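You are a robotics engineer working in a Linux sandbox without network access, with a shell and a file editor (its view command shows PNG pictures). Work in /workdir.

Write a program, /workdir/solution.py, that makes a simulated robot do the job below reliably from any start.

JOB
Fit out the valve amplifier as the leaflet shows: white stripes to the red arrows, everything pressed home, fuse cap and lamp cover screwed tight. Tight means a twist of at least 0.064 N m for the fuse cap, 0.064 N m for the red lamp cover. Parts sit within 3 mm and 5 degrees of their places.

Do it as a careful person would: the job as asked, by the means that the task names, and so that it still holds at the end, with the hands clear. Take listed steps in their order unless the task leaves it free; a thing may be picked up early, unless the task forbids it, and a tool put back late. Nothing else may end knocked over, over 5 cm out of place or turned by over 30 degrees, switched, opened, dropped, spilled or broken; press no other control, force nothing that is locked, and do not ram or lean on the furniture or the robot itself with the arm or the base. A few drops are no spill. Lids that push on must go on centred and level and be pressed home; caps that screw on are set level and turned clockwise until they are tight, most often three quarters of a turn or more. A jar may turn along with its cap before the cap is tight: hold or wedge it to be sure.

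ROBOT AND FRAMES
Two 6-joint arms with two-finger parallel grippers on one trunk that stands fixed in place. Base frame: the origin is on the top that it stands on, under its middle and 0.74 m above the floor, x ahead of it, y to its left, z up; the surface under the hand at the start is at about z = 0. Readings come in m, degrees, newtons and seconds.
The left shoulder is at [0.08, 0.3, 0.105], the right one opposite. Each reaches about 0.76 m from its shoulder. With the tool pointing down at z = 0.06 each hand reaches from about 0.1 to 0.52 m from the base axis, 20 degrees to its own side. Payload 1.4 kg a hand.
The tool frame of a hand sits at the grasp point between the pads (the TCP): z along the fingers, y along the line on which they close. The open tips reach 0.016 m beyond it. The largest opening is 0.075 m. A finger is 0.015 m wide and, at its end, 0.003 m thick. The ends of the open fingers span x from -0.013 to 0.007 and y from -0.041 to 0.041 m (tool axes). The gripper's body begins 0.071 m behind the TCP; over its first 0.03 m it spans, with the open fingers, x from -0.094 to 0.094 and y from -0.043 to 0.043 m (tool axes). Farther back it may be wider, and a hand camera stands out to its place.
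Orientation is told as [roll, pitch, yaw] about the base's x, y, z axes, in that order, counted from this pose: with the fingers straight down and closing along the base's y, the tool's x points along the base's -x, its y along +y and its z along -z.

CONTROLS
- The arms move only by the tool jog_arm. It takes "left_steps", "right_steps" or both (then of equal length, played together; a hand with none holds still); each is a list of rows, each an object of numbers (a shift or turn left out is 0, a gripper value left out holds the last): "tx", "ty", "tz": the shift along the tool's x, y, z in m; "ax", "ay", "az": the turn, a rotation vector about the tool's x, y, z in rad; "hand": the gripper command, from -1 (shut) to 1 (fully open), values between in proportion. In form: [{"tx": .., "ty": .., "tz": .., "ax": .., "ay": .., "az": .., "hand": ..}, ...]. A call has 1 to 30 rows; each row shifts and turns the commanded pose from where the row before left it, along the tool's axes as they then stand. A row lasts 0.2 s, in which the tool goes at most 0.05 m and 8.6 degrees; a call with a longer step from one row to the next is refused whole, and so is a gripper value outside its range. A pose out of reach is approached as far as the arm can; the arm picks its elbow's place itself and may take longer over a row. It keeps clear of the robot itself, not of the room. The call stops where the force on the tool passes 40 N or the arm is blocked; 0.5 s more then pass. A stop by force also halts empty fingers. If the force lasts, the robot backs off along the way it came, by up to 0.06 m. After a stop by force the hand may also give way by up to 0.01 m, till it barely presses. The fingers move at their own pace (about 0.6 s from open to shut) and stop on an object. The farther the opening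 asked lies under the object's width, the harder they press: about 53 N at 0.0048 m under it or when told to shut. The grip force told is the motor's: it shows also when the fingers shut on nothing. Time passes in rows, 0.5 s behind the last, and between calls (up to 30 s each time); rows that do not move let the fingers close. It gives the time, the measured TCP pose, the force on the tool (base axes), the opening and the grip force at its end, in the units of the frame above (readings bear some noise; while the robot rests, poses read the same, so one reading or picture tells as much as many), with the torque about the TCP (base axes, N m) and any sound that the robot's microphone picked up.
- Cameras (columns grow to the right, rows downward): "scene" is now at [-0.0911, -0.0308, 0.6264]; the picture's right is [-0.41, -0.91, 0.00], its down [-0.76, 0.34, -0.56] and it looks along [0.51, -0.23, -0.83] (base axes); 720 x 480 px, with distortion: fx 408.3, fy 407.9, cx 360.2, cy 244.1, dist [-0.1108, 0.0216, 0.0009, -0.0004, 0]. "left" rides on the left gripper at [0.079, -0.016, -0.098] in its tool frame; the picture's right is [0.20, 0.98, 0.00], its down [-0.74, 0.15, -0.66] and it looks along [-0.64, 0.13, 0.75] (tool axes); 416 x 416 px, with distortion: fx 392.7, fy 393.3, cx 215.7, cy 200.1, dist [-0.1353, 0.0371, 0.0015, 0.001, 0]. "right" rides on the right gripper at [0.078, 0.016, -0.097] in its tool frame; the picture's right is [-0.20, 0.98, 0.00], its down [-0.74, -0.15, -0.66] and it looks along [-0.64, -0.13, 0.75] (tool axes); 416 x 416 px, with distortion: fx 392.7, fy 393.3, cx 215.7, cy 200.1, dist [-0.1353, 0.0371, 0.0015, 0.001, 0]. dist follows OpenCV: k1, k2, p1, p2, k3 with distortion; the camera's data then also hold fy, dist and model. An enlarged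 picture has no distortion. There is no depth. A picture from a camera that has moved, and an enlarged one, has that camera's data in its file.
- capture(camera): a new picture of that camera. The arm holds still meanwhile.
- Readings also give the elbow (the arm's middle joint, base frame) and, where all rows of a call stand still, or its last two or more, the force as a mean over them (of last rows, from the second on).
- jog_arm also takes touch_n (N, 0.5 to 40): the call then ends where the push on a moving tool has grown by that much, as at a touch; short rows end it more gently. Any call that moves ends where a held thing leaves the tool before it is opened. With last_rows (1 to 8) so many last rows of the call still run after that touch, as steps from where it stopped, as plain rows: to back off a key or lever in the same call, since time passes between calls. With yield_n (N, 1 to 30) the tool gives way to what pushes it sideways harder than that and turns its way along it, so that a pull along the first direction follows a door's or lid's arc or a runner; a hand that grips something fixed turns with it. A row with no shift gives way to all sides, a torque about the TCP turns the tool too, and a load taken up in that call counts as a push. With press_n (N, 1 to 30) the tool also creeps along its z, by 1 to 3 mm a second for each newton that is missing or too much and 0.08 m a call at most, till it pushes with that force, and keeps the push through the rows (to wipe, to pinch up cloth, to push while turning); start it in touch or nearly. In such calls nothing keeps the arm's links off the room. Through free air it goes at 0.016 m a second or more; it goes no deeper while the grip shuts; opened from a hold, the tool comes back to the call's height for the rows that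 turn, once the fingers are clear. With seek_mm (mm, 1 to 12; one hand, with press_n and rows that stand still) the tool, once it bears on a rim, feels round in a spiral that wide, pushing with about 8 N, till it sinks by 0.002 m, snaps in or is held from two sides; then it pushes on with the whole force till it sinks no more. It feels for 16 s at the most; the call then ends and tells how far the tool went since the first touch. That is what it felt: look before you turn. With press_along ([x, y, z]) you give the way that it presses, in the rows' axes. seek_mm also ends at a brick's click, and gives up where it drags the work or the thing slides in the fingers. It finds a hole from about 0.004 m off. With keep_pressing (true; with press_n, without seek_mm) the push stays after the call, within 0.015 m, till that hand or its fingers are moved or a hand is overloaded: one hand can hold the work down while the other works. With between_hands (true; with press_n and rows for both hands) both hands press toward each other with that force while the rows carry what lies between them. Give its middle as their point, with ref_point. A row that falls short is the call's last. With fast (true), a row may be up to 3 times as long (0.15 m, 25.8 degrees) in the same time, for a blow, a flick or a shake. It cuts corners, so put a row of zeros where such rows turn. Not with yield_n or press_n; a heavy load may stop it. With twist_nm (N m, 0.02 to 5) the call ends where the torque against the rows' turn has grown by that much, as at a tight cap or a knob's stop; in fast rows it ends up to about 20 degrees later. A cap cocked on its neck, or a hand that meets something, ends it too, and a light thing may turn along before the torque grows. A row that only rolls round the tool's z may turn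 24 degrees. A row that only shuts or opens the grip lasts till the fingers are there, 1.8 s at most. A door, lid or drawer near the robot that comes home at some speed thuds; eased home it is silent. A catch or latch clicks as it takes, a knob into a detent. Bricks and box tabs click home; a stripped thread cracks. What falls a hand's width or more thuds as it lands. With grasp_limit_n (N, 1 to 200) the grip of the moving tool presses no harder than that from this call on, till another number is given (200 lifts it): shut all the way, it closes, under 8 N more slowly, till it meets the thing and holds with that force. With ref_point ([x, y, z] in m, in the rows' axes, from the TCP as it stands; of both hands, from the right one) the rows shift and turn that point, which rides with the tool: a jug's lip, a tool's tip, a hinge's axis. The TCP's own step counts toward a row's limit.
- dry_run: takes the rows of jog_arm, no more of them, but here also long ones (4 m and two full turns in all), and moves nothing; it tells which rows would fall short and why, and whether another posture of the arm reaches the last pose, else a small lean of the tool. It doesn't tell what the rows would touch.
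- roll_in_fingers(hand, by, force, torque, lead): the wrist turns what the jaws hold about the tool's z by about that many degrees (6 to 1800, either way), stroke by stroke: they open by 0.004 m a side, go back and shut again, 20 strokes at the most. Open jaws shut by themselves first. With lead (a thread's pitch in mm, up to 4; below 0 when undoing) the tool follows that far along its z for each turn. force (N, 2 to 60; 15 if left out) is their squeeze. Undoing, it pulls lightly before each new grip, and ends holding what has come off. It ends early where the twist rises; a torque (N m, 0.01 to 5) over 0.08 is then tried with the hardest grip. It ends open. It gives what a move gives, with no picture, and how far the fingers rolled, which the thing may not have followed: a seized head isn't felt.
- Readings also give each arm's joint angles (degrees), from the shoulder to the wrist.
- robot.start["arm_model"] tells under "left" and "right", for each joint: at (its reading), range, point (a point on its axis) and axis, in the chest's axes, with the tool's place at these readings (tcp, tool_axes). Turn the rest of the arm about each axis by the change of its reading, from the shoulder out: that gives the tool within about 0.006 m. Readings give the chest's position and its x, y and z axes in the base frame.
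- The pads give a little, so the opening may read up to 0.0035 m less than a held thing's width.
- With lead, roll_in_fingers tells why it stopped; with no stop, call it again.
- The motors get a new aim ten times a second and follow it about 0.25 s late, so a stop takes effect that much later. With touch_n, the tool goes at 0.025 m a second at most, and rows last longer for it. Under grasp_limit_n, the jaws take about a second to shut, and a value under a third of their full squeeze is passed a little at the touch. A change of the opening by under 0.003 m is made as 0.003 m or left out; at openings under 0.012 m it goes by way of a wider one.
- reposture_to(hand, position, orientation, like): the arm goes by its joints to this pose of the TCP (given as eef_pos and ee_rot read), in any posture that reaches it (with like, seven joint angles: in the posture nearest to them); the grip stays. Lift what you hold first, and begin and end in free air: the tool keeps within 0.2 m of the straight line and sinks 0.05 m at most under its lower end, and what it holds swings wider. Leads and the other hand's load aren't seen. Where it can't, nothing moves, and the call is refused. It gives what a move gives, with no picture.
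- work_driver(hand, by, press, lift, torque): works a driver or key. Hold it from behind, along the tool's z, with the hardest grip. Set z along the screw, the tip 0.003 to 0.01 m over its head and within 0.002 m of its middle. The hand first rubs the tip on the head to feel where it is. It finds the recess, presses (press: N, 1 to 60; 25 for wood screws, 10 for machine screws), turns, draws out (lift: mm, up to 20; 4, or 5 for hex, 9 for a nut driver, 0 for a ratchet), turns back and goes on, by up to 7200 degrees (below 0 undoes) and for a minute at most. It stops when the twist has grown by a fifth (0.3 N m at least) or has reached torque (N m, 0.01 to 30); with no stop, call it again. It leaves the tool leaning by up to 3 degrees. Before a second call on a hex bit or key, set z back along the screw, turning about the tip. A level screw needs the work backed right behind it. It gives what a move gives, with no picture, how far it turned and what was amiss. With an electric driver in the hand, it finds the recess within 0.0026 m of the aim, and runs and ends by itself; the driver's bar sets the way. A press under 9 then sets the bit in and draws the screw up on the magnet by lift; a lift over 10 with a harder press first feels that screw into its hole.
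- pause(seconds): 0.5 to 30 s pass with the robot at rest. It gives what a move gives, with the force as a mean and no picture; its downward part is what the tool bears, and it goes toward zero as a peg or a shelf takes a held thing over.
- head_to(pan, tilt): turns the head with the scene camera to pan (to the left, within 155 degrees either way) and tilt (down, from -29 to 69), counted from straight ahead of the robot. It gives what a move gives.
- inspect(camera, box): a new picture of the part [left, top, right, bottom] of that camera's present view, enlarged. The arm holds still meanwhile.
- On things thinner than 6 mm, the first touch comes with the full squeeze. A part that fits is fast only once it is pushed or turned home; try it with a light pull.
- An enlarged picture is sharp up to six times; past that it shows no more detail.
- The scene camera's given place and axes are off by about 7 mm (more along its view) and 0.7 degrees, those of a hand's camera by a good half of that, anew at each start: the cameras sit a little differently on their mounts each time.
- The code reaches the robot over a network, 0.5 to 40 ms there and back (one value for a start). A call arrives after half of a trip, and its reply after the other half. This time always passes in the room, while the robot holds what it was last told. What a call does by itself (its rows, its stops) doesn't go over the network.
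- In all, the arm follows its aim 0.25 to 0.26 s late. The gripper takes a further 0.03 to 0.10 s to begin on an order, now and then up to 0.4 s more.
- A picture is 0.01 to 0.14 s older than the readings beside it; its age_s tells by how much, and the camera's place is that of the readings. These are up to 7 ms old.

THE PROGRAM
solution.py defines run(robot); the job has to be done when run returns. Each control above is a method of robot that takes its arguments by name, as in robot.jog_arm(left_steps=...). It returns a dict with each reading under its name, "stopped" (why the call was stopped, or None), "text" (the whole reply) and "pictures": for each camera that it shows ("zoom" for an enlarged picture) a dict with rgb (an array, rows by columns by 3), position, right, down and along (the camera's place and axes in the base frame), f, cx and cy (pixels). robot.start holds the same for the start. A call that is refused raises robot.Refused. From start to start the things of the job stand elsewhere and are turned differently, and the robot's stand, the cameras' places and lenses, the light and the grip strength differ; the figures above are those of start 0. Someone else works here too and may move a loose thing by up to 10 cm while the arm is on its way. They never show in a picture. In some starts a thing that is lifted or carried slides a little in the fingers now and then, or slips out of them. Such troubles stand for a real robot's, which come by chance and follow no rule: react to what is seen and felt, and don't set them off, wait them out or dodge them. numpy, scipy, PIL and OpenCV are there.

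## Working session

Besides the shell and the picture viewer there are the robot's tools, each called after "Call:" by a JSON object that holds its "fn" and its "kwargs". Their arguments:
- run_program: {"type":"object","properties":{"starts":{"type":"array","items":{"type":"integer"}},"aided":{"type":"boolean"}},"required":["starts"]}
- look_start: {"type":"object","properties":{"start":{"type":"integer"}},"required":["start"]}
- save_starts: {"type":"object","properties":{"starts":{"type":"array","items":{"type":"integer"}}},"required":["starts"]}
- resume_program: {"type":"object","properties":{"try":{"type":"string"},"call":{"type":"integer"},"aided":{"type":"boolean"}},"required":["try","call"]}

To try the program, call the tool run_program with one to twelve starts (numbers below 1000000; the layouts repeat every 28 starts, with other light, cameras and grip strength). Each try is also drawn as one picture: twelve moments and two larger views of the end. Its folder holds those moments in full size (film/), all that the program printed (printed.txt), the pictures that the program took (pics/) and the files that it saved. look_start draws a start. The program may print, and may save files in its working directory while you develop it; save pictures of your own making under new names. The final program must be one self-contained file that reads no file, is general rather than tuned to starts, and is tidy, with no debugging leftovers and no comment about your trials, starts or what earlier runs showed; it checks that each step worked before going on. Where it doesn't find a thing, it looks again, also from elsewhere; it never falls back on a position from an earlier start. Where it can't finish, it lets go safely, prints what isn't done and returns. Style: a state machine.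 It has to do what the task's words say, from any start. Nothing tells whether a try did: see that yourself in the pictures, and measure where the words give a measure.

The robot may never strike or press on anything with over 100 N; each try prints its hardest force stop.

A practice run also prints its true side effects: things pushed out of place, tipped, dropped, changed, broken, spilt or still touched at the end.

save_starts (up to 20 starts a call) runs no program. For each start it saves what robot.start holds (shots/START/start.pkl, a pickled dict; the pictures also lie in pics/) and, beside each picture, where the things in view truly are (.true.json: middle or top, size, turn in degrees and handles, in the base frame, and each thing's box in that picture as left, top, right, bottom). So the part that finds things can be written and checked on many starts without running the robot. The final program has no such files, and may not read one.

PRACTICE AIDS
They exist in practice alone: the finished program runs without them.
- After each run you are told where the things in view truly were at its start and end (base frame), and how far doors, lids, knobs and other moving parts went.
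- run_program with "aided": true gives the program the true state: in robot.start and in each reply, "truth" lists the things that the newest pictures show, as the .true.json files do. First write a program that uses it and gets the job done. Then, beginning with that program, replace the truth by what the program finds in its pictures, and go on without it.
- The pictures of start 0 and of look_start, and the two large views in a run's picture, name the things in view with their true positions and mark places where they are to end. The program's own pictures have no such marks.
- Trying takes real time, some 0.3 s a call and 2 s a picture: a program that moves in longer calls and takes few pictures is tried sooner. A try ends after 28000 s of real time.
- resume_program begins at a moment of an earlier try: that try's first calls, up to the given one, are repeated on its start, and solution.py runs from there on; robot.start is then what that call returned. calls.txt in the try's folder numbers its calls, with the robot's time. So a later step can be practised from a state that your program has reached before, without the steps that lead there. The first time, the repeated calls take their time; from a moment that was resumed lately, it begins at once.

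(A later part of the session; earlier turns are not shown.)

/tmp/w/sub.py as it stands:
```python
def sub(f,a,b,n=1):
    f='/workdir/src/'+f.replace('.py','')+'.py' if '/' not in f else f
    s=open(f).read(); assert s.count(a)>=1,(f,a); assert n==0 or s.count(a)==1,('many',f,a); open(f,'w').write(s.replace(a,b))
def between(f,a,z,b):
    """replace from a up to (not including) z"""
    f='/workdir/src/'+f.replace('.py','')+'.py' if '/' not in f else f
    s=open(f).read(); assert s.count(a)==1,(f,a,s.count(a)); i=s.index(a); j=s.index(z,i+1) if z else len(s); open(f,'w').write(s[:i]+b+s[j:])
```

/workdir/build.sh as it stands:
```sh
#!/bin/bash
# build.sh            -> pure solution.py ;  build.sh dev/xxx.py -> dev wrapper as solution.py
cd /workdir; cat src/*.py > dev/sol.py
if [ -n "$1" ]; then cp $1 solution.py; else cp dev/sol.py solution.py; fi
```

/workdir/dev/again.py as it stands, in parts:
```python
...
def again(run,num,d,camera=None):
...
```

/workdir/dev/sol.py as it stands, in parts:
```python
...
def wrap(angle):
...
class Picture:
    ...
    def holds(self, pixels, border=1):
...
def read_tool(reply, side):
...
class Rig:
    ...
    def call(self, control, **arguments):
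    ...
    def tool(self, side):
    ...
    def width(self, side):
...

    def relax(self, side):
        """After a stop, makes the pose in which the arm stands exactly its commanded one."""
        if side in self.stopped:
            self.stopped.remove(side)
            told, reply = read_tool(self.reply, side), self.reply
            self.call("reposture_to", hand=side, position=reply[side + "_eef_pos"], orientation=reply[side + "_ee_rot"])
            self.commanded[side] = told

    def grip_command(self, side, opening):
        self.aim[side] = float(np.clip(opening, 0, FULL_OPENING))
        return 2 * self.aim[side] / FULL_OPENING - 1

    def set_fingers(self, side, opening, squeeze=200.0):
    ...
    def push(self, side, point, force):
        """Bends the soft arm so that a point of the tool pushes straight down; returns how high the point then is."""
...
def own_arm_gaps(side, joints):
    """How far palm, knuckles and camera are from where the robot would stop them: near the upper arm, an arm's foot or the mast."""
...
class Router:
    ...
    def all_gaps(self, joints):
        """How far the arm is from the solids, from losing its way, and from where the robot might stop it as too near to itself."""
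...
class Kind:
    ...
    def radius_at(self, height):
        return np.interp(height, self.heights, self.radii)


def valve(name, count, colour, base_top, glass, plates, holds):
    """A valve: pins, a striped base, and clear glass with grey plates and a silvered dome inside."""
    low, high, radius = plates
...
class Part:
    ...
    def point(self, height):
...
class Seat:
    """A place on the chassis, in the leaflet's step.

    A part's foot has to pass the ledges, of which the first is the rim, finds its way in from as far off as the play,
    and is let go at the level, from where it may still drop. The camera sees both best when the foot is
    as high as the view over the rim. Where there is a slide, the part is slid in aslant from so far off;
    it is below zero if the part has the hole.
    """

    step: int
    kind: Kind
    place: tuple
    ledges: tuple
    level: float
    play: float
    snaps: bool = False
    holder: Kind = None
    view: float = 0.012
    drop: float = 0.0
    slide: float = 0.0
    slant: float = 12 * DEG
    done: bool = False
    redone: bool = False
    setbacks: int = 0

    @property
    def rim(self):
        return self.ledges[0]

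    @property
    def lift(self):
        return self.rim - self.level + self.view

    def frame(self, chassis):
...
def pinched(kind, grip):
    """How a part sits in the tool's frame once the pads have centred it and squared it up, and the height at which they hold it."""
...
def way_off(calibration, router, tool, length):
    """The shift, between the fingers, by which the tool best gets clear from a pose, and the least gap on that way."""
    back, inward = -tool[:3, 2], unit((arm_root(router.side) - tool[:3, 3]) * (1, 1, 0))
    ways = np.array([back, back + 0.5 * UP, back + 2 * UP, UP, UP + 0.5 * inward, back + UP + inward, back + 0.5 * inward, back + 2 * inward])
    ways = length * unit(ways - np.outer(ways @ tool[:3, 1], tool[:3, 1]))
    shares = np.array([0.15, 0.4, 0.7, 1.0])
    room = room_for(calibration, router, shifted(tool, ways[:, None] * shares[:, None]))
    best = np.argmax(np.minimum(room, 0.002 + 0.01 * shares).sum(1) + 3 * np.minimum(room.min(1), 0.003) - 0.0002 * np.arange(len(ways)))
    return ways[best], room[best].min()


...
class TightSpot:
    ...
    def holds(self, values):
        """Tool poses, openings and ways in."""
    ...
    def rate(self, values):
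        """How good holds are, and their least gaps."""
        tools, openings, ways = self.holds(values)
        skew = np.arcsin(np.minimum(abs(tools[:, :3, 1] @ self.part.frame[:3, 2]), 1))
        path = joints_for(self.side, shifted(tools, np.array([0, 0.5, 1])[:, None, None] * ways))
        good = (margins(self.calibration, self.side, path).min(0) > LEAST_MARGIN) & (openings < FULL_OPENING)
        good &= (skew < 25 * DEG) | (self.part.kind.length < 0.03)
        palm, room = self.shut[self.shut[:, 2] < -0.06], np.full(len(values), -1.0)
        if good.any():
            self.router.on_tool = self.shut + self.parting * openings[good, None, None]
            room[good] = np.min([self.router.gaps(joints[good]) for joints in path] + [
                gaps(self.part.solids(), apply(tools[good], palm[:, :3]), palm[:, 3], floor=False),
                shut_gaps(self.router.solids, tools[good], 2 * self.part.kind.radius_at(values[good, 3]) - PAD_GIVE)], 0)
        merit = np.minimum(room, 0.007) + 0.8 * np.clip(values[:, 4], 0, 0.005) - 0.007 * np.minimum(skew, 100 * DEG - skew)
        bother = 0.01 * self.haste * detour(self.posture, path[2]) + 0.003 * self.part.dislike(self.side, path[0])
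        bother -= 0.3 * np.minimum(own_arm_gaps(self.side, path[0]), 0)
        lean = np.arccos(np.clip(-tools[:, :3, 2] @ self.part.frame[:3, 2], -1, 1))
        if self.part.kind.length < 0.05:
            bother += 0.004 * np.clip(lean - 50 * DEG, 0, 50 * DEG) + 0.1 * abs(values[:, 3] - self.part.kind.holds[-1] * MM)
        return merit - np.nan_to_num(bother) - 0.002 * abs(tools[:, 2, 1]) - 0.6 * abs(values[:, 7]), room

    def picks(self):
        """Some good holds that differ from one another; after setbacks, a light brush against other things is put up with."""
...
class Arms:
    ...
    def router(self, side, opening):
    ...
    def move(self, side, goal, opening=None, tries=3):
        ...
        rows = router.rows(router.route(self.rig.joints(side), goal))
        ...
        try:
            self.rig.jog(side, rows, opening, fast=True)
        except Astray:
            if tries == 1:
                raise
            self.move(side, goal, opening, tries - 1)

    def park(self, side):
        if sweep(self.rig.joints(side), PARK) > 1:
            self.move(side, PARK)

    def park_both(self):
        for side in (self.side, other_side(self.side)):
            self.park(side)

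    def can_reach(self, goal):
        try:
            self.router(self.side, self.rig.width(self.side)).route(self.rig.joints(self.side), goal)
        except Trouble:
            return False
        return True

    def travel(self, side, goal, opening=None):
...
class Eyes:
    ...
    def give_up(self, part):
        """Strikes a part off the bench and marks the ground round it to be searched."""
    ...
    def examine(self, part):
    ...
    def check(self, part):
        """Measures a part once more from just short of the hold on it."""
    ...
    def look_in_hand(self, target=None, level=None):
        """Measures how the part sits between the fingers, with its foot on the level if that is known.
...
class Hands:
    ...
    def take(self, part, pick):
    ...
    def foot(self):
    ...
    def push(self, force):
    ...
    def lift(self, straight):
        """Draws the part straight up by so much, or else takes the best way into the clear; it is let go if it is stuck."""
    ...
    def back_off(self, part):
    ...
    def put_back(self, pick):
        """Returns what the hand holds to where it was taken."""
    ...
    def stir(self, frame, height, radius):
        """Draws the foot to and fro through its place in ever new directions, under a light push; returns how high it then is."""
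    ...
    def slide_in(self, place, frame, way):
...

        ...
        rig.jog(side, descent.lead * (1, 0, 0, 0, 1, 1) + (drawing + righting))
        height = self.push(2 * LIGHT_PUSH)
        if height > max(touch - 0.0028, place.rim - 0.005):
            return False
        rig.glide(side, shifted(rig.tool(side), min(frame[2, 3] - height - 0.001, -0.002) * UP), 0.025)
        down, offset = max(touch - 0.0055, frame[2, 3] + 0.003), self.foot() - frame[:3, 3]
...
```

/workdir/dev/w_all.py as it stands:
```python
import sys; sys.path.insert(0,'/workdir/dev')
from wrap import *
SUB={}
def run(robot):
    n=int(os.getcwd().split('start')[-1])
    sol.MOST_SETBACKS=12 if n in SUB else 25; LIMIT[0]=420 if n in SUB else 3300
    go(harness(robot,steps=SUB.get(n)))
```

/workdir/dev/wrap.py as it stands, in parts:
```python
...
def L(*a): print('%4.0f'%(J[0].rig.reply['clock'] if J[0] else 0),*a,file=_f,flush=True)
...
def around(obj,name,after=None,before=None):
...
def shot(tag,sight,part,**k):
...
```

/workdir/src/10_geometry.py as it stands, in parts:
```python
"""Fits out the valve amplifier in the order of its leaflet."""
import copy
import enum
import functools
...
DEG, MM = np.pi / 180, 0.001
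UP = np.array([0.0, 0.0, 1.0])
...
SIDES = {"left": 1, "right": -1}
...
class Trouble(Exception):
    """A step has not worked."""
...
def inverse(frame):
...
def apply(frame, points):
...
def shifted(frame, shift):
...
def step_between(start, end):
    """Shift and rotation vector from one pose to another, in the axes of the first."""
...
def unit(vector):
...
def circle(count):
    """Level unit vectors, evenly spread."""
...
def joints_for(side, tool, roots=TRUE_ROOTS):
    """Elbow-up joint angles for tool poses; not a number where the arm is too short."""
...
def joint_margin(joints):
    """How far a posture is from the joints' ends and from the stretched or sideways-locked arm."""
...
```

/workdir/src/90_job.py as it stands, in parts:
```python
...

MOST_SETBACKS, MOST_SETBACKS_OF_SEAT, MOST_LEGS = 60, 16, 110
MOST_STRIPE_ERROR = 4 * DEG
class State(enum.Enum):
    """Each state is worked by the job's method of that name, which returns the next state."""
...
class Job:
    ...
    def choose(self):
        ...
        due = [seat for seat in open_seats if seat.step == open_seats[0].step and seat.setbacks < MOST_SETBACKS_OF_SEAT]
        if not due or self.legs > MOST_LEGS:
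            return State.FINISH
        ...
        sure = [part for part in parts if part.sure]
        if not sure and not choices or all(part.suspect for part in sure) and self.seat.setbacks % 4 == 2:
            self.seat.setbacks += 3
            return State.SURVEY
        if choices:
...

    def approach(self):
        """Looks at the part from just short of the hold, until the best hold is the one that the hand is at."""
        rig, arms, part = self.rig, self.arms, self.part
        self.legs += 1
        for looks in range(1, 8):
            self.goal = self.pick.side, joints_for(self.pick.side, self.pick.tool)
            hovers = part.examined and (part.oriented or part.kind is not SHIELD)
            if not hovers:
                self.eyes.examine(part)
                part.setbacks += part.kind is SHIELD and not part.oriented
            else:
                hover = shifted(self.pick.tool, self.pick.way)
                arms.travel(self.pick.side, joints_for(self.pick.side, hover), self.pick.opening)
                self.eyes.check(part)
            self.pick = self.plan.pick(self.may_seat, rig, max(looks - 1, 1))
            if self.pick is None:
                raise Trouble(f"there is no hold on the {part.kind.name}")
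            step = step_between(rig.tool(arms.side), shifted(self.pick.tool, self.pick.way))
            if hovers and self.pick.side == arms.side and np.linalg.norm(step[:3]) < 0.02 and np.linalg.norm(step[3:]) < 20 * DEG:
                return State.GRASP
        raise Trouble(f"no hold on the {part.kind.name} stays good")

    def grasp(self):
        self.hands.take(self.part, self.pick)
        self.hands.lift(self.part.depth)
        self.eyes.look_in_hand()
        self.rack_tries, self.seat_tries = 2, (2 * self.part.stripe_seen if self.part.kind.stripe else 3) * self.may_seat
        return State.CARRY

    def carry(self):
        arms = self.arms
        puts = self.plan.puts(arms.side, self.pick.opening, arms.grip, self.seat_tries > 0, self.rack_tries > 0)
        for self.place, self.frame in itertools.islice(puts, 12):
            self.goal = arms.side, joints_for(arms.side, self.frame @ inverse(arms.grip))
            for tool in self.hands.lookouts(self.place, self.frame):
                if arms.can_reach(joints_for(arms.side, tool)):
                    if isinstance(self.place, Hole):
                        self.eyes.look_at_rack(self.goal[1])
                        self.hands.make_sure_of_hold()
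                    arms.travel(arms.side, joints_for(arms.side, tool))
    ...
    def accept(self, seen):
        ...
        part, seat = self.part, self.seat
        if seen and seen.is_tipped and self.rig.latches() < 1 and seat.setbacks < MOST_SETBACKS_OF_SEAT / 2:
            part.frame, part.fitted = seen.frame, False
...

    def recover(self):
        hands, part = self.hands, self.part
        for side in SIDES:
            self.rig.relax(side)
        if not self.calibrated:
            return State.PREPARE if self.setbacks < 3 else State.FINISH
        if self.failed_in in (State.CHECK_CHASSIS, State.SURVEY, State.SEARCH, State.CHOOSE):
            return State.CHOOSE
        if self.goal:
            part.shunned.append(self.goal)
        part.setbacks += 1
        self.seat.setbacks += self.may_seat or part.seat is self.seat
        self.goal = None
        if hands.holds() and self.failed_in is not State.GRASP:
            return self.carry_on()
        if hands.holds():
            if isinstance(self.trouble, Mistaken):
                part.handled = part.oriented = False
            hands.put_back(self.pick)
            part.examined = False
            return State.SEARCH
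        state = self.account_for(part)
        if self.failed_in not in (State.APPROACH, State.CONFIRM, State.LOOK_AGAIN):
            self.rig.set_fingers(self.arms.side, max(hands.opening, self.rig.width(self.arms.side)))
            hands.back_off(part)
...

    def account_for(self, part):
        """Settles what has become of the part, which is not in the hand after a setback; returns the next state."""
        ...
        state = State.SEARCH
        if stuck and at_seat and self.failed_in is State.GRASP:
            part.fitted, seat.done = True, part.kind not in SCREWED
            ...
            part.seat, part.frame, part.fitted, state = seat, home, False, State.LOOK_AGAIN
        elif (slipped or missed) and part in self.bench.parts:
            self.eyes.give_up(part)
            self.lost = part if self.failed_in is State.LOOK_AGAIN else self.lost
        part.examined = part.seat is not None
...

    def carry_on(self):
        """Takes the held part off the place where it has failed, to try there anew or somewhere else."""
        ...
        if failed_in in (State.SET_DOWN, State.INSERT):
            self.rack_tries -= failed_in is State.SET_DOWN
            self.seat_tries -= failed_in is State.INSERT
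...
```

Call:
{"fn": "resume_program", "kwargs": {"try": "042_start60", "call": 157}}

```text
start 60: the program ran to its end; ended at 242 s after 23 calls; force stops 0; side effects: none; picture: runs/043_start60/film.png
truly, at the start (base frame, m): white fuse middle [0.268, -0.338, 0.024], turned -90.0 degrees; tall valve middle [0.242, 0.317, 0.015], turned 75.0 degrees; tall valve middle [0.391, 0.179, 0.058], turned -90.0 degrees; rectifier valve middle [0.152, -0.003, 0.017], turned 77.0 degrees; blue capacitor middle [0.542, 0.299, 0.017], turned 40.0 degrees; blue capacitor middle [0.484, 0.081, 0.016], turned -121.0 degrees; short valve middle [0.157, 0.156, 0.014], turned -141.0 degrees; short valve middle [0.477, 0.036, 0.014], turned -117.0 degrees; short valve middle [0.568, 0.19, 0.014], turned 21.0 degrees; valve shield middle [0.217, -0.225, 0.018], turned -174.0 degrees; valve shield middle [0.443, -0.517, 0.018], turned -42.0 degrees; valve shield middle [0.551, -0.402, 0.018], turned 106.0 degrees; red lamp cover middle [0.341, -0.298, 0.013], turned 91.0 degrees; cream knob middle [0.369, -0.507, 0.009], turned 46.0 degrees; cream knob middle [0.137, -0.215, 0.009], turned 85.0 degrees; cream knob middle [0.485, -0.282, 0.009], turned 18.0 degrees
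truly, at the end (base frame, m): tall valve middle [0.242, 0.317, 0.015], turned 75.0 degrees; tall valve middle [0.403, 0.018, 0.095], turned -91.0 degrees; rectifier valve middle [0.152, -0.003, 0.017], turned 77.0 degrees; blue capacitor middle [0.542, 0.299, 0.017], turned 40.0 degrees; blue capacitor middle [0.277, 0.379, 0.017], turned -120.0 degrees; short valve middle [0.157, 0.156, 0.014], turned -141.0 degrees; short valve middle [0.172, -0.122, 0.014], turned -153.0 degrees; short valve middle [0.568, 0.19, 0.014], turned 21.0 degrees; valve shield middle [0.217, -0.225, 0.018], turned -174.0 degrees; valve shield middle [0.443, -0.517, 0.018], turned -42.0 degrees; valve shield middle [0.551, -0.402, 0.018], turned 106.0 degrees; red lamp cover middle [0.341, -0.298, 0.013], turned 91.0 degrees; cream knob middle [0.369, -0.507, 0.009], turned 46.0 degrees; cream knob middle [0.137, -0.215, 0.009], turned 85.0 degrees; cream knob middle [0.182, -0.514, 0.009], turned 118.0 degrees; valve rack middle [0.36, 0.21, 0.011], turned -90.0 degrees
```

```bash
cd /workdir; cut -c1-420 runs/043_start60/log.txt
```

```text
clock: 241.1
left_eef_pos: [0.268, 0.3082, 0.021]
left_ee_rot: [-1.7, -28.1, -13.1]
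left_contact_force: [0.7, 0.8, 0.1]
left_mean force: [0.28, 0.58, 0.5]
left_ft_torque: [-0.02, 0.07, -0.02]
left_width: 0.0298
left_grasp_force: 58.3
left_joint angles: [-7.3, -26.4, 0.0, 150.2, 30.1, 78.9, -18.3]
left_elbow: [-0.0369, 0.2879, 0.3407]
right_eef_pos: [0.2978, -0.3001, 0.5136]
right_ee_rot: [177.9, -72.3, -177.9]
right_contact_force: [-0.2, -0.2, 0.8]
right_mean force: [0.21, -0.07, 0.3]
right_ft_torque: [0.0, 0.06, 0.0]
right_width: 0.0747
right_grasp_force: 0.2
right_joint angles: [-0.3, -45.4, 0.0, 99.5, 18.2, 89.8, 0.7]
right_elbow: [-0.108, -0.2991, 0.2911]
left joints allow a turn about the tool's z of: [100.0, -150.0]
chest position: [0.0001, 0.0001, 0.105]
chest axes: [[1.0, 0.0, 0.0], [0.0, 1.0, 0.0], [0.0, 0.0, 1.0]]
head pan, tilt: [-6.0, 55.6]
(0, 0, 1) own [3.5 3.5 3.5 3.5] left hand would fall short: row 5, 6 (row 5: the arm would meet the robot's body; short by 0.003 m and 0.0 degrees; another posture of the arm reaches the last pose)
(0, 0, -1) own [3.5 3.5 3.5 3.5] every row is in reach
(1, 0, 0) own [ 3.5 13.1 22.8 32.5] every row is in reach
(-1, 0, 0) own [  3.5  -6.1 -15.5 -24.6] left hand would fall short: row 2, 3, 4, 5, 6 (row 2: the arm would meet the robot's body; short by 0.004 m and 0.0 degrees; no clear posture reaches the last pose from here; it does with the tool turned by [-26.0, 6.0, -14.0] degrees about the base axes)
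(0, 1, 0) own [ 3.5  6.8 11.2 16.3] every row is in reach
(0, -1, 0) own [ 3.5  1.1 -0.   0.1] every row is in reach
(1, 0, 1) own [ 3.5 10.2 17.1 24. ] every row is in reach
(-1, 0, 1) own [  3.5  -3.3 -10.  -16.6] left hand would fall short: row 2, 3, 4, 5, 6 (row 2: the arm would meet the robot's body; short by 0.004 m and 0.0 degrees; no clear posture reaches the last pose from here; it does with the tool turned by [-7.0, 12.0, -5.0] degrees about the base axes)
(0, 1, 1) own [ 3.5  5.7  8.5 11.8] every row is in reach
(0, -1, 1) own [ 3.5  1.7  0.5 -0.1] left hand would fall short: row 5, 6 (row 5: the arm would meet the robot's body; short by 0.004 m and 0.0 degrees; no clear posture reaches the last pose from here; it does with the tool turned by [-13.0, 3.0, -7.0] degrees about the base axes)
(0, 0, 0.01) own [3.5 3.5 3.5 3.5] every row is in reach
opened 0.0448
(0, 0, 1) own [3.5 3.5 3.5 3.5] left hand would fall short: row 5, 6 (row 5: the arm would meet the robot's body; short by 0.003 m and 0.0 degrees; another posture of the arm reaches the last pose)
(0, 0, -1) own [3.5 3.5 3.5 3.5] every row is in reach
(1, 0, 0) own [ 3.5 13.1 22.8 32.5] every row is in reach
(-1, 0, 0) own [  3.5  -6.1 -15.5 -24.6] left hand would fall short: row 2, 3, 4, 5, 6 (row 2: the arm would meet the robot's body; short by 0.004 m and 0.0 degrees; no clear posture reaches the last pose from here; it does with the tool turned by [-26.0, 6.0, -14.0] degrees about the base axes)
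(0, 1, 0) own [ 3.5  6.8 11.2 16.3] every row is in reach
(0, -1, 0) own [ 3.5  1.1 -0.   0.1] every row is in reach
(1, 0, 1) own [ 3.5 10.2 17.1 24. ] every row is in reach
(-1, 0, 1) own [  3.5  -3.3 -10.  -16.6] left hand would fall short: row 2, 3, 4, 5, 6 (row 2: the arm would meet the robot's body; short by 0.004 m and 0.0 degrees; no clear posture reaches the last pose from here; it does with the tool turned by [-7.0, 12.0, -5.0] degrees about the base axes)
(0, 1, 1) own [ 3.5  5.7  8.5 11.8] every row is in reach
(0, -1, 1) own [ 3.5  1.7  0.5 -0.1] left hand would fall short: row 5, 6 (row 5: the arm would meet the robot's body; short by 0.004 m and 0.0 degrees; no clear posture reaches the last pose from here; it does with the tool turned by [-13.0, 3.0, -7.0] degrees about the base axes)
(0, 0, 0.01) own [3.5 3.5 3.5 3.5] every row is in reach
```

```bash
cd /workdir; grep -h TROUBLE runs/04[02]*/log.txt runs/039*/log.txt | sed 's/^ *[0-9]* //; s/the \(tall valve\|rectifier valve\|short valve\|blue capacitor\|valve shield\|cream knob\|fuse cap\|red lamp cover\|white fuse\|[a-z]* bulb\)/the X/' | cut -c1-110 | sort | uniq -c | sort -rn | head -40; sed -n 60,208p src/10_geometry.py | grep -n 'def ' 
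```

```text
     22 TROUBLE in recover : reposture_to was refused: it found no way there; nothing moved
     14 TROUBLE in approach : the X does not show from above the hold
      8 TROUBLE in insert : the X has loosened what is under it
      8 TROUBLE in insert : the X does not go in
      8 TROUBLE in approach : no cream knob shows where it was expected
      6 TROUBLE in grasp : the fingers did not close on the X
      5 TROUBLE in set_down : the X does not go in
      5 TROUBLE in look_again : the X does not show in its seat
      4 TROUBLE in approach : no fuse cap shows where it was expected
      3 TROUBLE in set_down : a pose is out of the right arm's reach
      3 TROUBLE in set_down : a pose is out of the left arm's reach
      3 TROUBLE in insert : the X has slipped out of the fingers
      3 TROUBLE in grasp : what the fingers hold does not look like the X
      3 TROUBLE in approach : there is no hold on the X
      3 TROUBLE in approach : no rectifier valve shows where it was expected
      3 TROUBLE in approach : no hold on the X stays good
      2 TROUBLE in grasp : a pose is out of the left arm's reach
      2 TROUBLE in approach : no valve shield shows where it was expected
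      2 TROUBLE in approach : no tall valve shows where it was expected
      2 TROUBLE in approach : no free route
      2 TROUBLE in approach : no blue capacitor shows where it was expected
      1 TROUBLE in set_down : the left arm has stopped: stopped in row 2 (left hand): the held thing left the tool; th
      1 TROUBLE in set_down : the X sits too differently in the fingers
      1 TROUBLE in recover : the left arm has stopped: stopped in row 1 (left hand): the held thing left the tool; the
      1 TROUBLE in recover : a pose is out of the right arm's reach
      1 TROUBLE in recover : a pose is out of the left arm's reach
      1 TROUBLE in insert : the X is stuck
      1 TROUBLE in grasp : the right arm has stopped: stopped in row 3 (right hand): the held thing left the tool; the
      1 TROUBLE in grasp : the left arm has stopped: stopped in row 3 (left hand): the held thing left the tool; the c
      1 TROUBLE in grasp : the X is stuck
      1 TROUBLE in grasp : reposture_to was refused: it found no way there; nothing moved
      1 TROUBLE in confirm : the stripe of the X is off the arrow
      1 TROUBLE in carry : there is no place for the X as it was held
      1 TROUBLE in carry : the right arm has stopped: stopped in row 5 (right hand): the held thing left the tool; the
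      1 TROUBLE in carry : the right arm has stopped: stopped in row 18 (right hand): the held thing left the tool; th
      1 TROUBLE in carry : the right arm has stopped: stopped in row 17 (right hand): the held thing left the tool; th
      1 TROUBLE in carry : the left arm has stopped: stopped in row 5 (left hand): the held thing left the tool; the c
      1 TROUBLE in carry : the left arm has stopped: stopped in row 1 (left hand): the held thing left the tool; the c
      1 TROUBLE in approach : no short valve shows where it was expected
5:def spun(angle):
9:def flat_pose(x, y, yaw, z=0.0):
13:def inverse(frame):
18:def apply(frame, points):
23:def shifted(frame, shift):
27:def from_step(step):
32:def step_between(start, end):
38:def unit(vector):
42:def wrap(angle):
46:def heading(vector):
50:def along_axis(axis, place, hint=UP):
59:def circle(count):
65:def other_side(side):
69:def arm_root(side):
78:def link_frames(side, joints, roots=TRUE_ROOTS):
94:def tool_pose(side, joints, roots=TRUE_ROOTS):
98:def joints_for(side, tool, roots=TRUE_ROOTS):
118:def wrist_room(joints):
125:def joint_margin(joints):
132:def gravity_torques(side, joints):
146:def slopes(function, point, size=1e-5):
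```

```bash
cd /tmp/w; cat > e3.py <<'EOF'
from sub import *
sub('10_geometry','import copy\n','import contextlib\nimport copy\n')
# near the own body
between('30_rig','    def relax(self, side):','    def grip_command','''    def relax(self, side):
        """After a stop, makes the pose in which the arm stands exactly its commanded one, as soon as the robot allows that."""
        if side in self.stopped:
            told, reply = read_tool(self.reply, side), self.reply
            with contextlib.suppress(Trouble):
                self.call("reposture_to", hand=side, position=reply[side + "_eef_pos"], orientation=reply[side + "_ee_rot"])
                self.commanded[side] = told
                self.stopped.remove(side)

''')
sub('70_plan','''    ways = np.array([back, back + 0.5 * UP, back + 2 * UP, UP, UP + 0.5 * inward, back + UP + inward, back + 0.5 * inward, back + 2 * inward])
''','''    ways = np.array([back, back + 0.5 * UP, back + 2 * UP, UP, UP + 0.5 * inward, back + UP + inward, back + 0.5 * inward, back + 2 * inward,
                     UP - 0.4 * inward, UP - inward])
''')
between('80_eyes','''        except Astray:
            if tries == 1:''','    def park(self, side):','''        except Astray:
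            if tries == 1:
                raise
            self.get_clear(side)
            self.move(side, goal, opening, tries - 1)
        self.rig.relax(side)

    def get_clear(self, side):
        """Takes a hand that the robot has held back a little way off from the robot's own body."""
        rig, ways = self.rig, unit(circle(12) + np.array([0.2, 0.8, 2.0])[:, None, None] * UP).reshape(-1, 3)
        joints = joints_for(side, shifted(rig.tool(side), 0.03 * ways))
        joints = joints[joint_margin(joints) > 0]
        if len(joints) and own_arm_gaps(side, rig.joints(side))[0] < 0.02:
            solid, wrist, own = self.router(side, rig.width(side)).all_gaps(joints)
            best = np.argmax(np.minimum(own, 0.04) + 3 * np.minimum(np.minimum(solid, wrist), 0.008))
            with contextlib.suppress(Astray):
                rig.jog(side, np.linspace(rig.joints(side), joints[best], 4)[1:])
            rig.relax(side)

''')
# poor holds
sub('70_plan','''            bother += 0.004 * np.clip(lean - 50 * DEG, 0, 50 * DEG) + 0.1 * abs(values[:, 3] - self.part.kind.holds[-1] * MM)
''','''            bother += 0.004 * np.clip(lean - 50 * DEG, 0, 50 * DEG) + 0.1 * abs(values[:, 3] - self.part.kind.holds[-1] * MM)
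        else:
            bother += 0.3 * np.maximum(0.012 - self.part.kind.from_ends(values[:, 3]), 0)
''')
sub('50_parts','''        return np.interp(height, self.heights, self.radii)
''','''        return np.interp(height, self.heights, self.radii)

    def from_ends(self, height):
        return np.minimum(height, self.length - height)
''')
between('90_job','    def approach(self):','    def carry(self):','''    def approach(self):
        """Looks at the part from just short of the hold, until the best hold is the one that the hand is at, or the part stays put."""
        rig, arms, part = self.rig, self.arms, self.part
        self.legs += 1
        for looks in range(1, 8):
            pick, before = self.pick, part.frame
            self.goal = pick.side, joints_for(pick.side, pick.tool)
            hovers = part.examined and (part.oriented or part.kind is not SHIELD)
            if not hovers:
                self.eyes.examine(part)
                part.setbacks += part.kind is SHIELD and not part.oriented
            else:
                arms.travel(pick.side, joints_for(pick.side, shifted(pick.tool, pick.way)), pick.opening)
                self.eyes.check(part)
            self.pick = self.plan.pick(self.may_seat, rig, max(looks - 1, 1))
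            if hovers and self.pick and self.pick.side == pick.side:
                step = step_between(rig.tool(pick.side), shifted(self.pick.tool, self.pick.way))
                if np.linalg.norm(step[:3]) < 0.02 and np.linalg.norm(step[3:]) < 20 * DEG:
                    return State.GRASP
            height = pinched(part.kind, inverse(pick.tool) @ before)[1]
            shift = part.point(height) - apply(before, height * UP)
            if hovers and (looks > 3 or not self.pick) and np.linalg.norm(shift) < 0.004:
                self.pick, pick.tool = pick, shifted(pick.tool, shift)
                return State.GRASP
            if not self.pick:
                raise Trouble(f"there is no hold on the {part.kind.name}")
        raise Trouble(f"no hold on the {part.kind.name} stays good")

    def grasp(self):
        """Takes the part; unless it then shows in a good hold, it will only be laid down again."""
        kind, self.rack_tries, self.seat_tries = self.part.kind, 0, 0
        self.hands.take(self.part, self.pick)
        self.hands.lift(self.part.depth)
        self.eyes.look_in_hand()
        if kind.length < 0.05 or kind.from_ends(pinched(kind, self.arms.grip)[1]) > 0.006:
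            self.rack_tries, self.seat_tries = 2, (2 * self.part.stripe_seen if kind.stripe else 3) * self.may_seat
        return State.CARRY

''')
between('90_job','    def recover(self):','    def account_for','''    def recover(self):
        hands, part, failed_in = self.hands, self.part, self.failed_in
        if isinstance(self.trouble, Astray):
            self.arms.get_clear(self.arms.side)
        for side in SIDES:
            self.rig.relax(side)
        if not self.calibrated:
            return State.PREPARE if self.setbacks < 3 else State.FINISH
        if failed_in in (State.CHECK_CHASSIS, State.SURVEY, State.SEARCH, State.CHOOSE):
            return State.CHOOSE
        if self.goal:
            part.shunned.append(self.goal)
        part.setbacks += 1
        self.seat.setbacks += self.may_seat or part.seat is self.seat
        self.goal, self.failed_in = None, State.CARRY if hands.holds() else State.CHOOSE
        if hands.holds():
            return self.carry_on(failed_in)
        state = self.account_for(part, failed_in)
        if failed_in not in (State.APPROACH, State.CONFIRM, State.LOOK_AGAIN):
            self.rig.set_fingers(self.arms.side, max(hands.opening, self.rig.width(self.arms.side)))
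            hands.back_off(part)
        return state

''')
sub('90_job','    def account_for(self, part):','    def account_for(self, part, failed_in):')
sub('90_job','if stuck and at_seat and self.failed_in is State.GRASP:','if stuck and at_seat and failed_in is State.GRASP:')
sub('90_job','''        elif (slipped or missed) and part in self.bench.parts:
            self.eyes.give_up(part)
            self.lost = part if self.failed_in is State.LOOK_AGAIN else self.lost''','''        elif (slipped and not part.in_rack or missed) and part in self.bench.parts:
            self.eyes.give_up(part)
            self.lost = part if failed_in is State.LOOK_AGAIN else self.lost''')
between('90_job','    def carry_on(self):','''            self.rack_tries -= failed_in''','''    def carry_on(self, failed_in):
        """Takes the held part off the place where it has failed, to try there anew or somewhere else; or it is put back."""
        if failed_in is State.GRASP:
            mistaken = isinstance(self.trouble, Mistaken)
            if mistaken:
                self.part.handled = self.part.oriented = False
            if not (self.part.setbacks > 1 if mistaken else isinstance(self.trouble, Astray)):
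                self.part.examined = False
                self.hands.put_back(self.pick)
                return State.SEARCH
        if failed_in in (State.SET_DOWN, State.INSERT):
''')
# budgets
sub('90_job','MOST_SETBACKS, MOST_SETBACKS_OF_SEAT, MOST_LEGS = 60, 16, 110','MOST_SETBACKS, MOST_SETBACKS_OF_SEAT, MOST_LEGS, MOST_SECONDS = 60, 24, 110, 4200')
sub('90_job','if not due or self.legs > MOST_LEGS:','if not due or self.legs > MOST_LEGS or self.rig.reply["clock"] > MOST_SECONDS:')
sub('90_job','''and self.seat.setbacks % 4 == 2:
            self.seat.setbacks += 3
''','''and self.seat.setbacks >= self.seat.survey_due:
            self.seat.setbacks += 3
            self.seat.survey_due = self.seat.setbacks + 3
''')
sub('90_job','MOST_SETBACKS_OF_SEAT / 2','MOST_SETBACKS_OF_SEAT / 3')
sub('50_parts','''    redone: bool = False
    setbacks: int = 0
''','''    redone: bool = False
    setbacks: int = 0
    survey_due: int = 2
''')
sub('50_parts','''    it is below zero if the part has the hole.
''','''    it is below zero if the part has the hole. A new survey of the mat is due after so many setbacks.
''')
# slide
sub('85_hands','''        height = self.push(2 * LIGHT_PUSH)
        if height > max(touch - 0.0028, place.rim - 0.005):
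            return False
''','''        height, entered = self.push(2 * LIGHT_PUSH), max(touch - 0.0028, place.rim - 0.005)
        if height > entered and np.linalg.norm((self.foot() - frame[:3, 3])[:2]) < 0.004:
            height = self.push(3 * LIGHT_PUSH)
            if height > entered and place.slide < 0:
                height = self.stir(frame, height, 0.003)
        if height > entered:
            return False
''')
EOF
python e3.py; cd /workdir; sed -n '/def recover/,/def finish/p' src/90_job.py; sed -n 118,131p <(sed -n 60,208p src/10_geometry.py)
```

```text
    def recover(self):
        hands, part, failed_in = self.hands, self.part, self.failed_in
        if isinstance(self.trouble, Astray):
            self.arms.get_clear(self.arms.side)
        for side in SIDES:
            self.rig.relax(side)
        if not self.calibrated:
            return State.PREPARE if self.setbacks < 3 else State.FINISH
        if failed_in in (State.CHECK_CHASSIS, State.SURVEY, State.SEARCH, State.CHOOSE):
            return State.CHOOSE
        if self.goal:
            part.shunned.append(self.goal)
        part.setbacks += 1
        self.seat.setbacks += self.may_seat or part.seat is self.seat
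        self.goal, self.failed_in = None, State.CARRY if hands.holds() else State.CHOOSE
        if hands.holds():
            return self.carry_on(failed_in)
        state = self.account_for(part, failed_in)
        if failed_in not in (State.APPROACH, State.CONFIRM, State.LOOK_AGAIN):
            self.rig.set_fingers(self.arms.side, max(hands.opening, self.rig.width(self.arms.side)))
            hands.back_off(part)
        return state

    def account_for(self, part, failed_in):
        """Settles what has become of the part, which is not in the hand after a setback; returns the next state."""
        seat, slipped = self.seat, self.arms.held is not None
        stuck, missed = isinstance(self.trouble, Stuck), isinstance(self.trouble, Mistaken) and part.seat is seat
        if slipped:
            self.arms.follow()
            self.arms.held = None
        home = shifted(seat.frame(self.bench.chassis), -seat.drop * UP)
        at_seat = part.kind is seat.kind and np.linalg.norm((part.frame - home)[:2, 3]) < 0.01
        state = State.SEARCH
        if stuck and at_seat and failed_in is State.GRASP:
            part.fitted, seat.done = True, part.kind not in SCREWED
        elif at_seat and (slipped or stuck or missed and part.fitted):
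            part.seat, part.frame, part.fitted, state = seat, home, False, State.LOOK_AGAIN
        elif (slipped and not part.in_rack or missed) and part in self.bench.parts:
            self.eyes.give_up(part)
            self.lost = part if failed_in is State.LOOK_AGAIN else self.lost
        part.examined = part.seat is not None
        return state

    def carry_on(self, failed_in):
        """Takes the held part off the place where it has failed, to try there anew or somewhere else; or it is put back."""
        if failed_in is State.GRASP:
            mistaken = isinstance(self.trouble, Mistaken)
            if mistaken:
                self.part.handled = self.part.oriented = False
            if not (self.part.setbacks > 1 if mistaken else isinstance(self.trouble, Astray)):
                self.part.examined = False
                self.hands.put_back(self.pick)
                return State.SEARCH
        if failed_in in (State.SET_DOWN, State.INSERT):
            self.rack_tries -= failed_in is State.SET_DOWN
            self.seat_tries -= failed_in is State.INSERT
            self.hands.lift(max(self.frame[2, 3] + self.place.lift - self.hands.foot()[2], 0.002))
            if failed_in is State.INSERT and self.part.kind is SHIELD and self.rig.popped():
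                self.rig.heard, self.seat_tries, self.seat.play = "", 0, 0.7 * self.seat.play
                next(seat for seat in self.seats if seat.place == self.seat.place).done = False
        return State.CARRY

    def finish(self):

def wrist_room(joints):
    """How far the wrist is from coming over the first joint's axis, where the arm loses its way."""
    q = np.moveaxis(np.asarray(joints), -1, 0)
    return (SHOULDER_OFFSET + UPPER_ARM * np.sin(q[1]) + FOREARM[0] * np.sin(q[1] + q[2]) - FOREARM[2] * np.cos(q[1] + q[2])
            + WRIST_DROP * np.sin(q[1] + q[2] + q[3]) - 0.04)


def joint_margin(joints):
    """How far a posture is from the joints' ends and from the stretched or sideways-locked arm."""
    low = np.maximum(JOINT_LOW, np.array([-148, -88, 30, -88, 12, -118]) * DEG)
    high = np.minimum(JOINT_HIGH, np.array([173, 118, 175, 88, 168, 118]) * DEG)
    return np.nan_to_num(np.minimum(joints - low, high - joints).min(-1), nan=-1.0)
```

```bash
cd /workdir; python - <<'EOF'
s=open('dev/wrap.py').read()
s=s.replace("""    Q={}
    _fs=""","""    def sought(r,s,sight,bench,part,*a):
        if part.frame is not Q.get('refitted'): L('   REFOUND',shot('check',sight,part,prior=s),'q %.2f'%r,'moved',(part.middle-apply(s,part.kind.length/2*UP))*1000,'tilt %.0f'%(np.arccos(part.frame[2,2])/DEG))
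    Q={}
    around(sol,'refit',lambda r,s,sight,bench,part,*a:part is job.part and Q.update(refitted=part.frame))
    around(sol,'seek_near',sought,lambda sight,bench,part,*a:part.frame.copy())
    around(Arms,'get_clear',lambda r,s,a,side:L('   GET CLEAR',s,'->',own_arm_gaps(side,rig.joints(side))*1000),lambda a,side:own_arm_gaps(side,rig.joints(side))*1000)
    _fs=""")
open('dev/wrap.py','w').write(s)
EOF
./build.sh dev/w_all.py; export OMP_NUM_THREADS=1 OPENBLAS_NUM_THREADS=1; cd dev; (timeout 400 python symb.py 4 > /tmp/w/s4.txt 2>&1 & timeout 400 python /tmp/w/sv.py 4 9 13 > /tmp/w/sv4.txt 2>&1; wait); tail -5 /tmp/w/s4.txt | cut -c1-300; tail -12 /tmp/w/sv4.txt | cut -c1-250
```

```text
4 legs 38 83s *blue:!l-84l|*shor:r-90l|*red :r79l|tallva:l16S|tallva:l90l l60h l24S|rectva:r105l r55h r32S|blueca:r60h r24S|blueca:l105l l60h l8h r24S|shorva:l-55h l16S|shorva:l-90l l60h l16S|shorva:l120l l60h l16S|valvsh:r-45s l16S|valvsh:r60s l16S|valvsh:l-60s r16S|whitfu:r8S|pilobu:r8S|-|redla:l6
4 27.8 [('blue capacitor', 1), ('cream knob', 1), ('pilot bulb', 1), ('fuse cap', 1)] FALSE [('short valve', np.float64(0.43), np.True_, array([160.6, 100.5,  13.9]))]
9 20.7 [('cream knob', 1), ('valve shield', 1)] FALSE []
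13 12.3 [('valve shield', 1), ('tall valve', 1)] FALSE []
missing,false,false sure [8, 1, np.int64(1)]
```

```bash
cd /workdir; export OMP_NUM_THREADS=1 OPENBLAS_NUM_THREADS=1; cat bak/src_2120/*.py > dev/sol.py; cd dev; python /tmp/w/sv.py 4 | cut -c1-250; cd ..; ./build.sh dev/w_all.py; cp -r src bak/src_2125
```

```text
4 25.0 [('blue capacitor', 1), ('cream knob', 1), ('pilot bulb', 1), ('fuse cap', 1)] FALSE [('short valve', np.float64(0.43), np.True_, array([160.6, 100.5,  13.9]))]
missing,false,false sure [4, 1, np.int64(1)]
```

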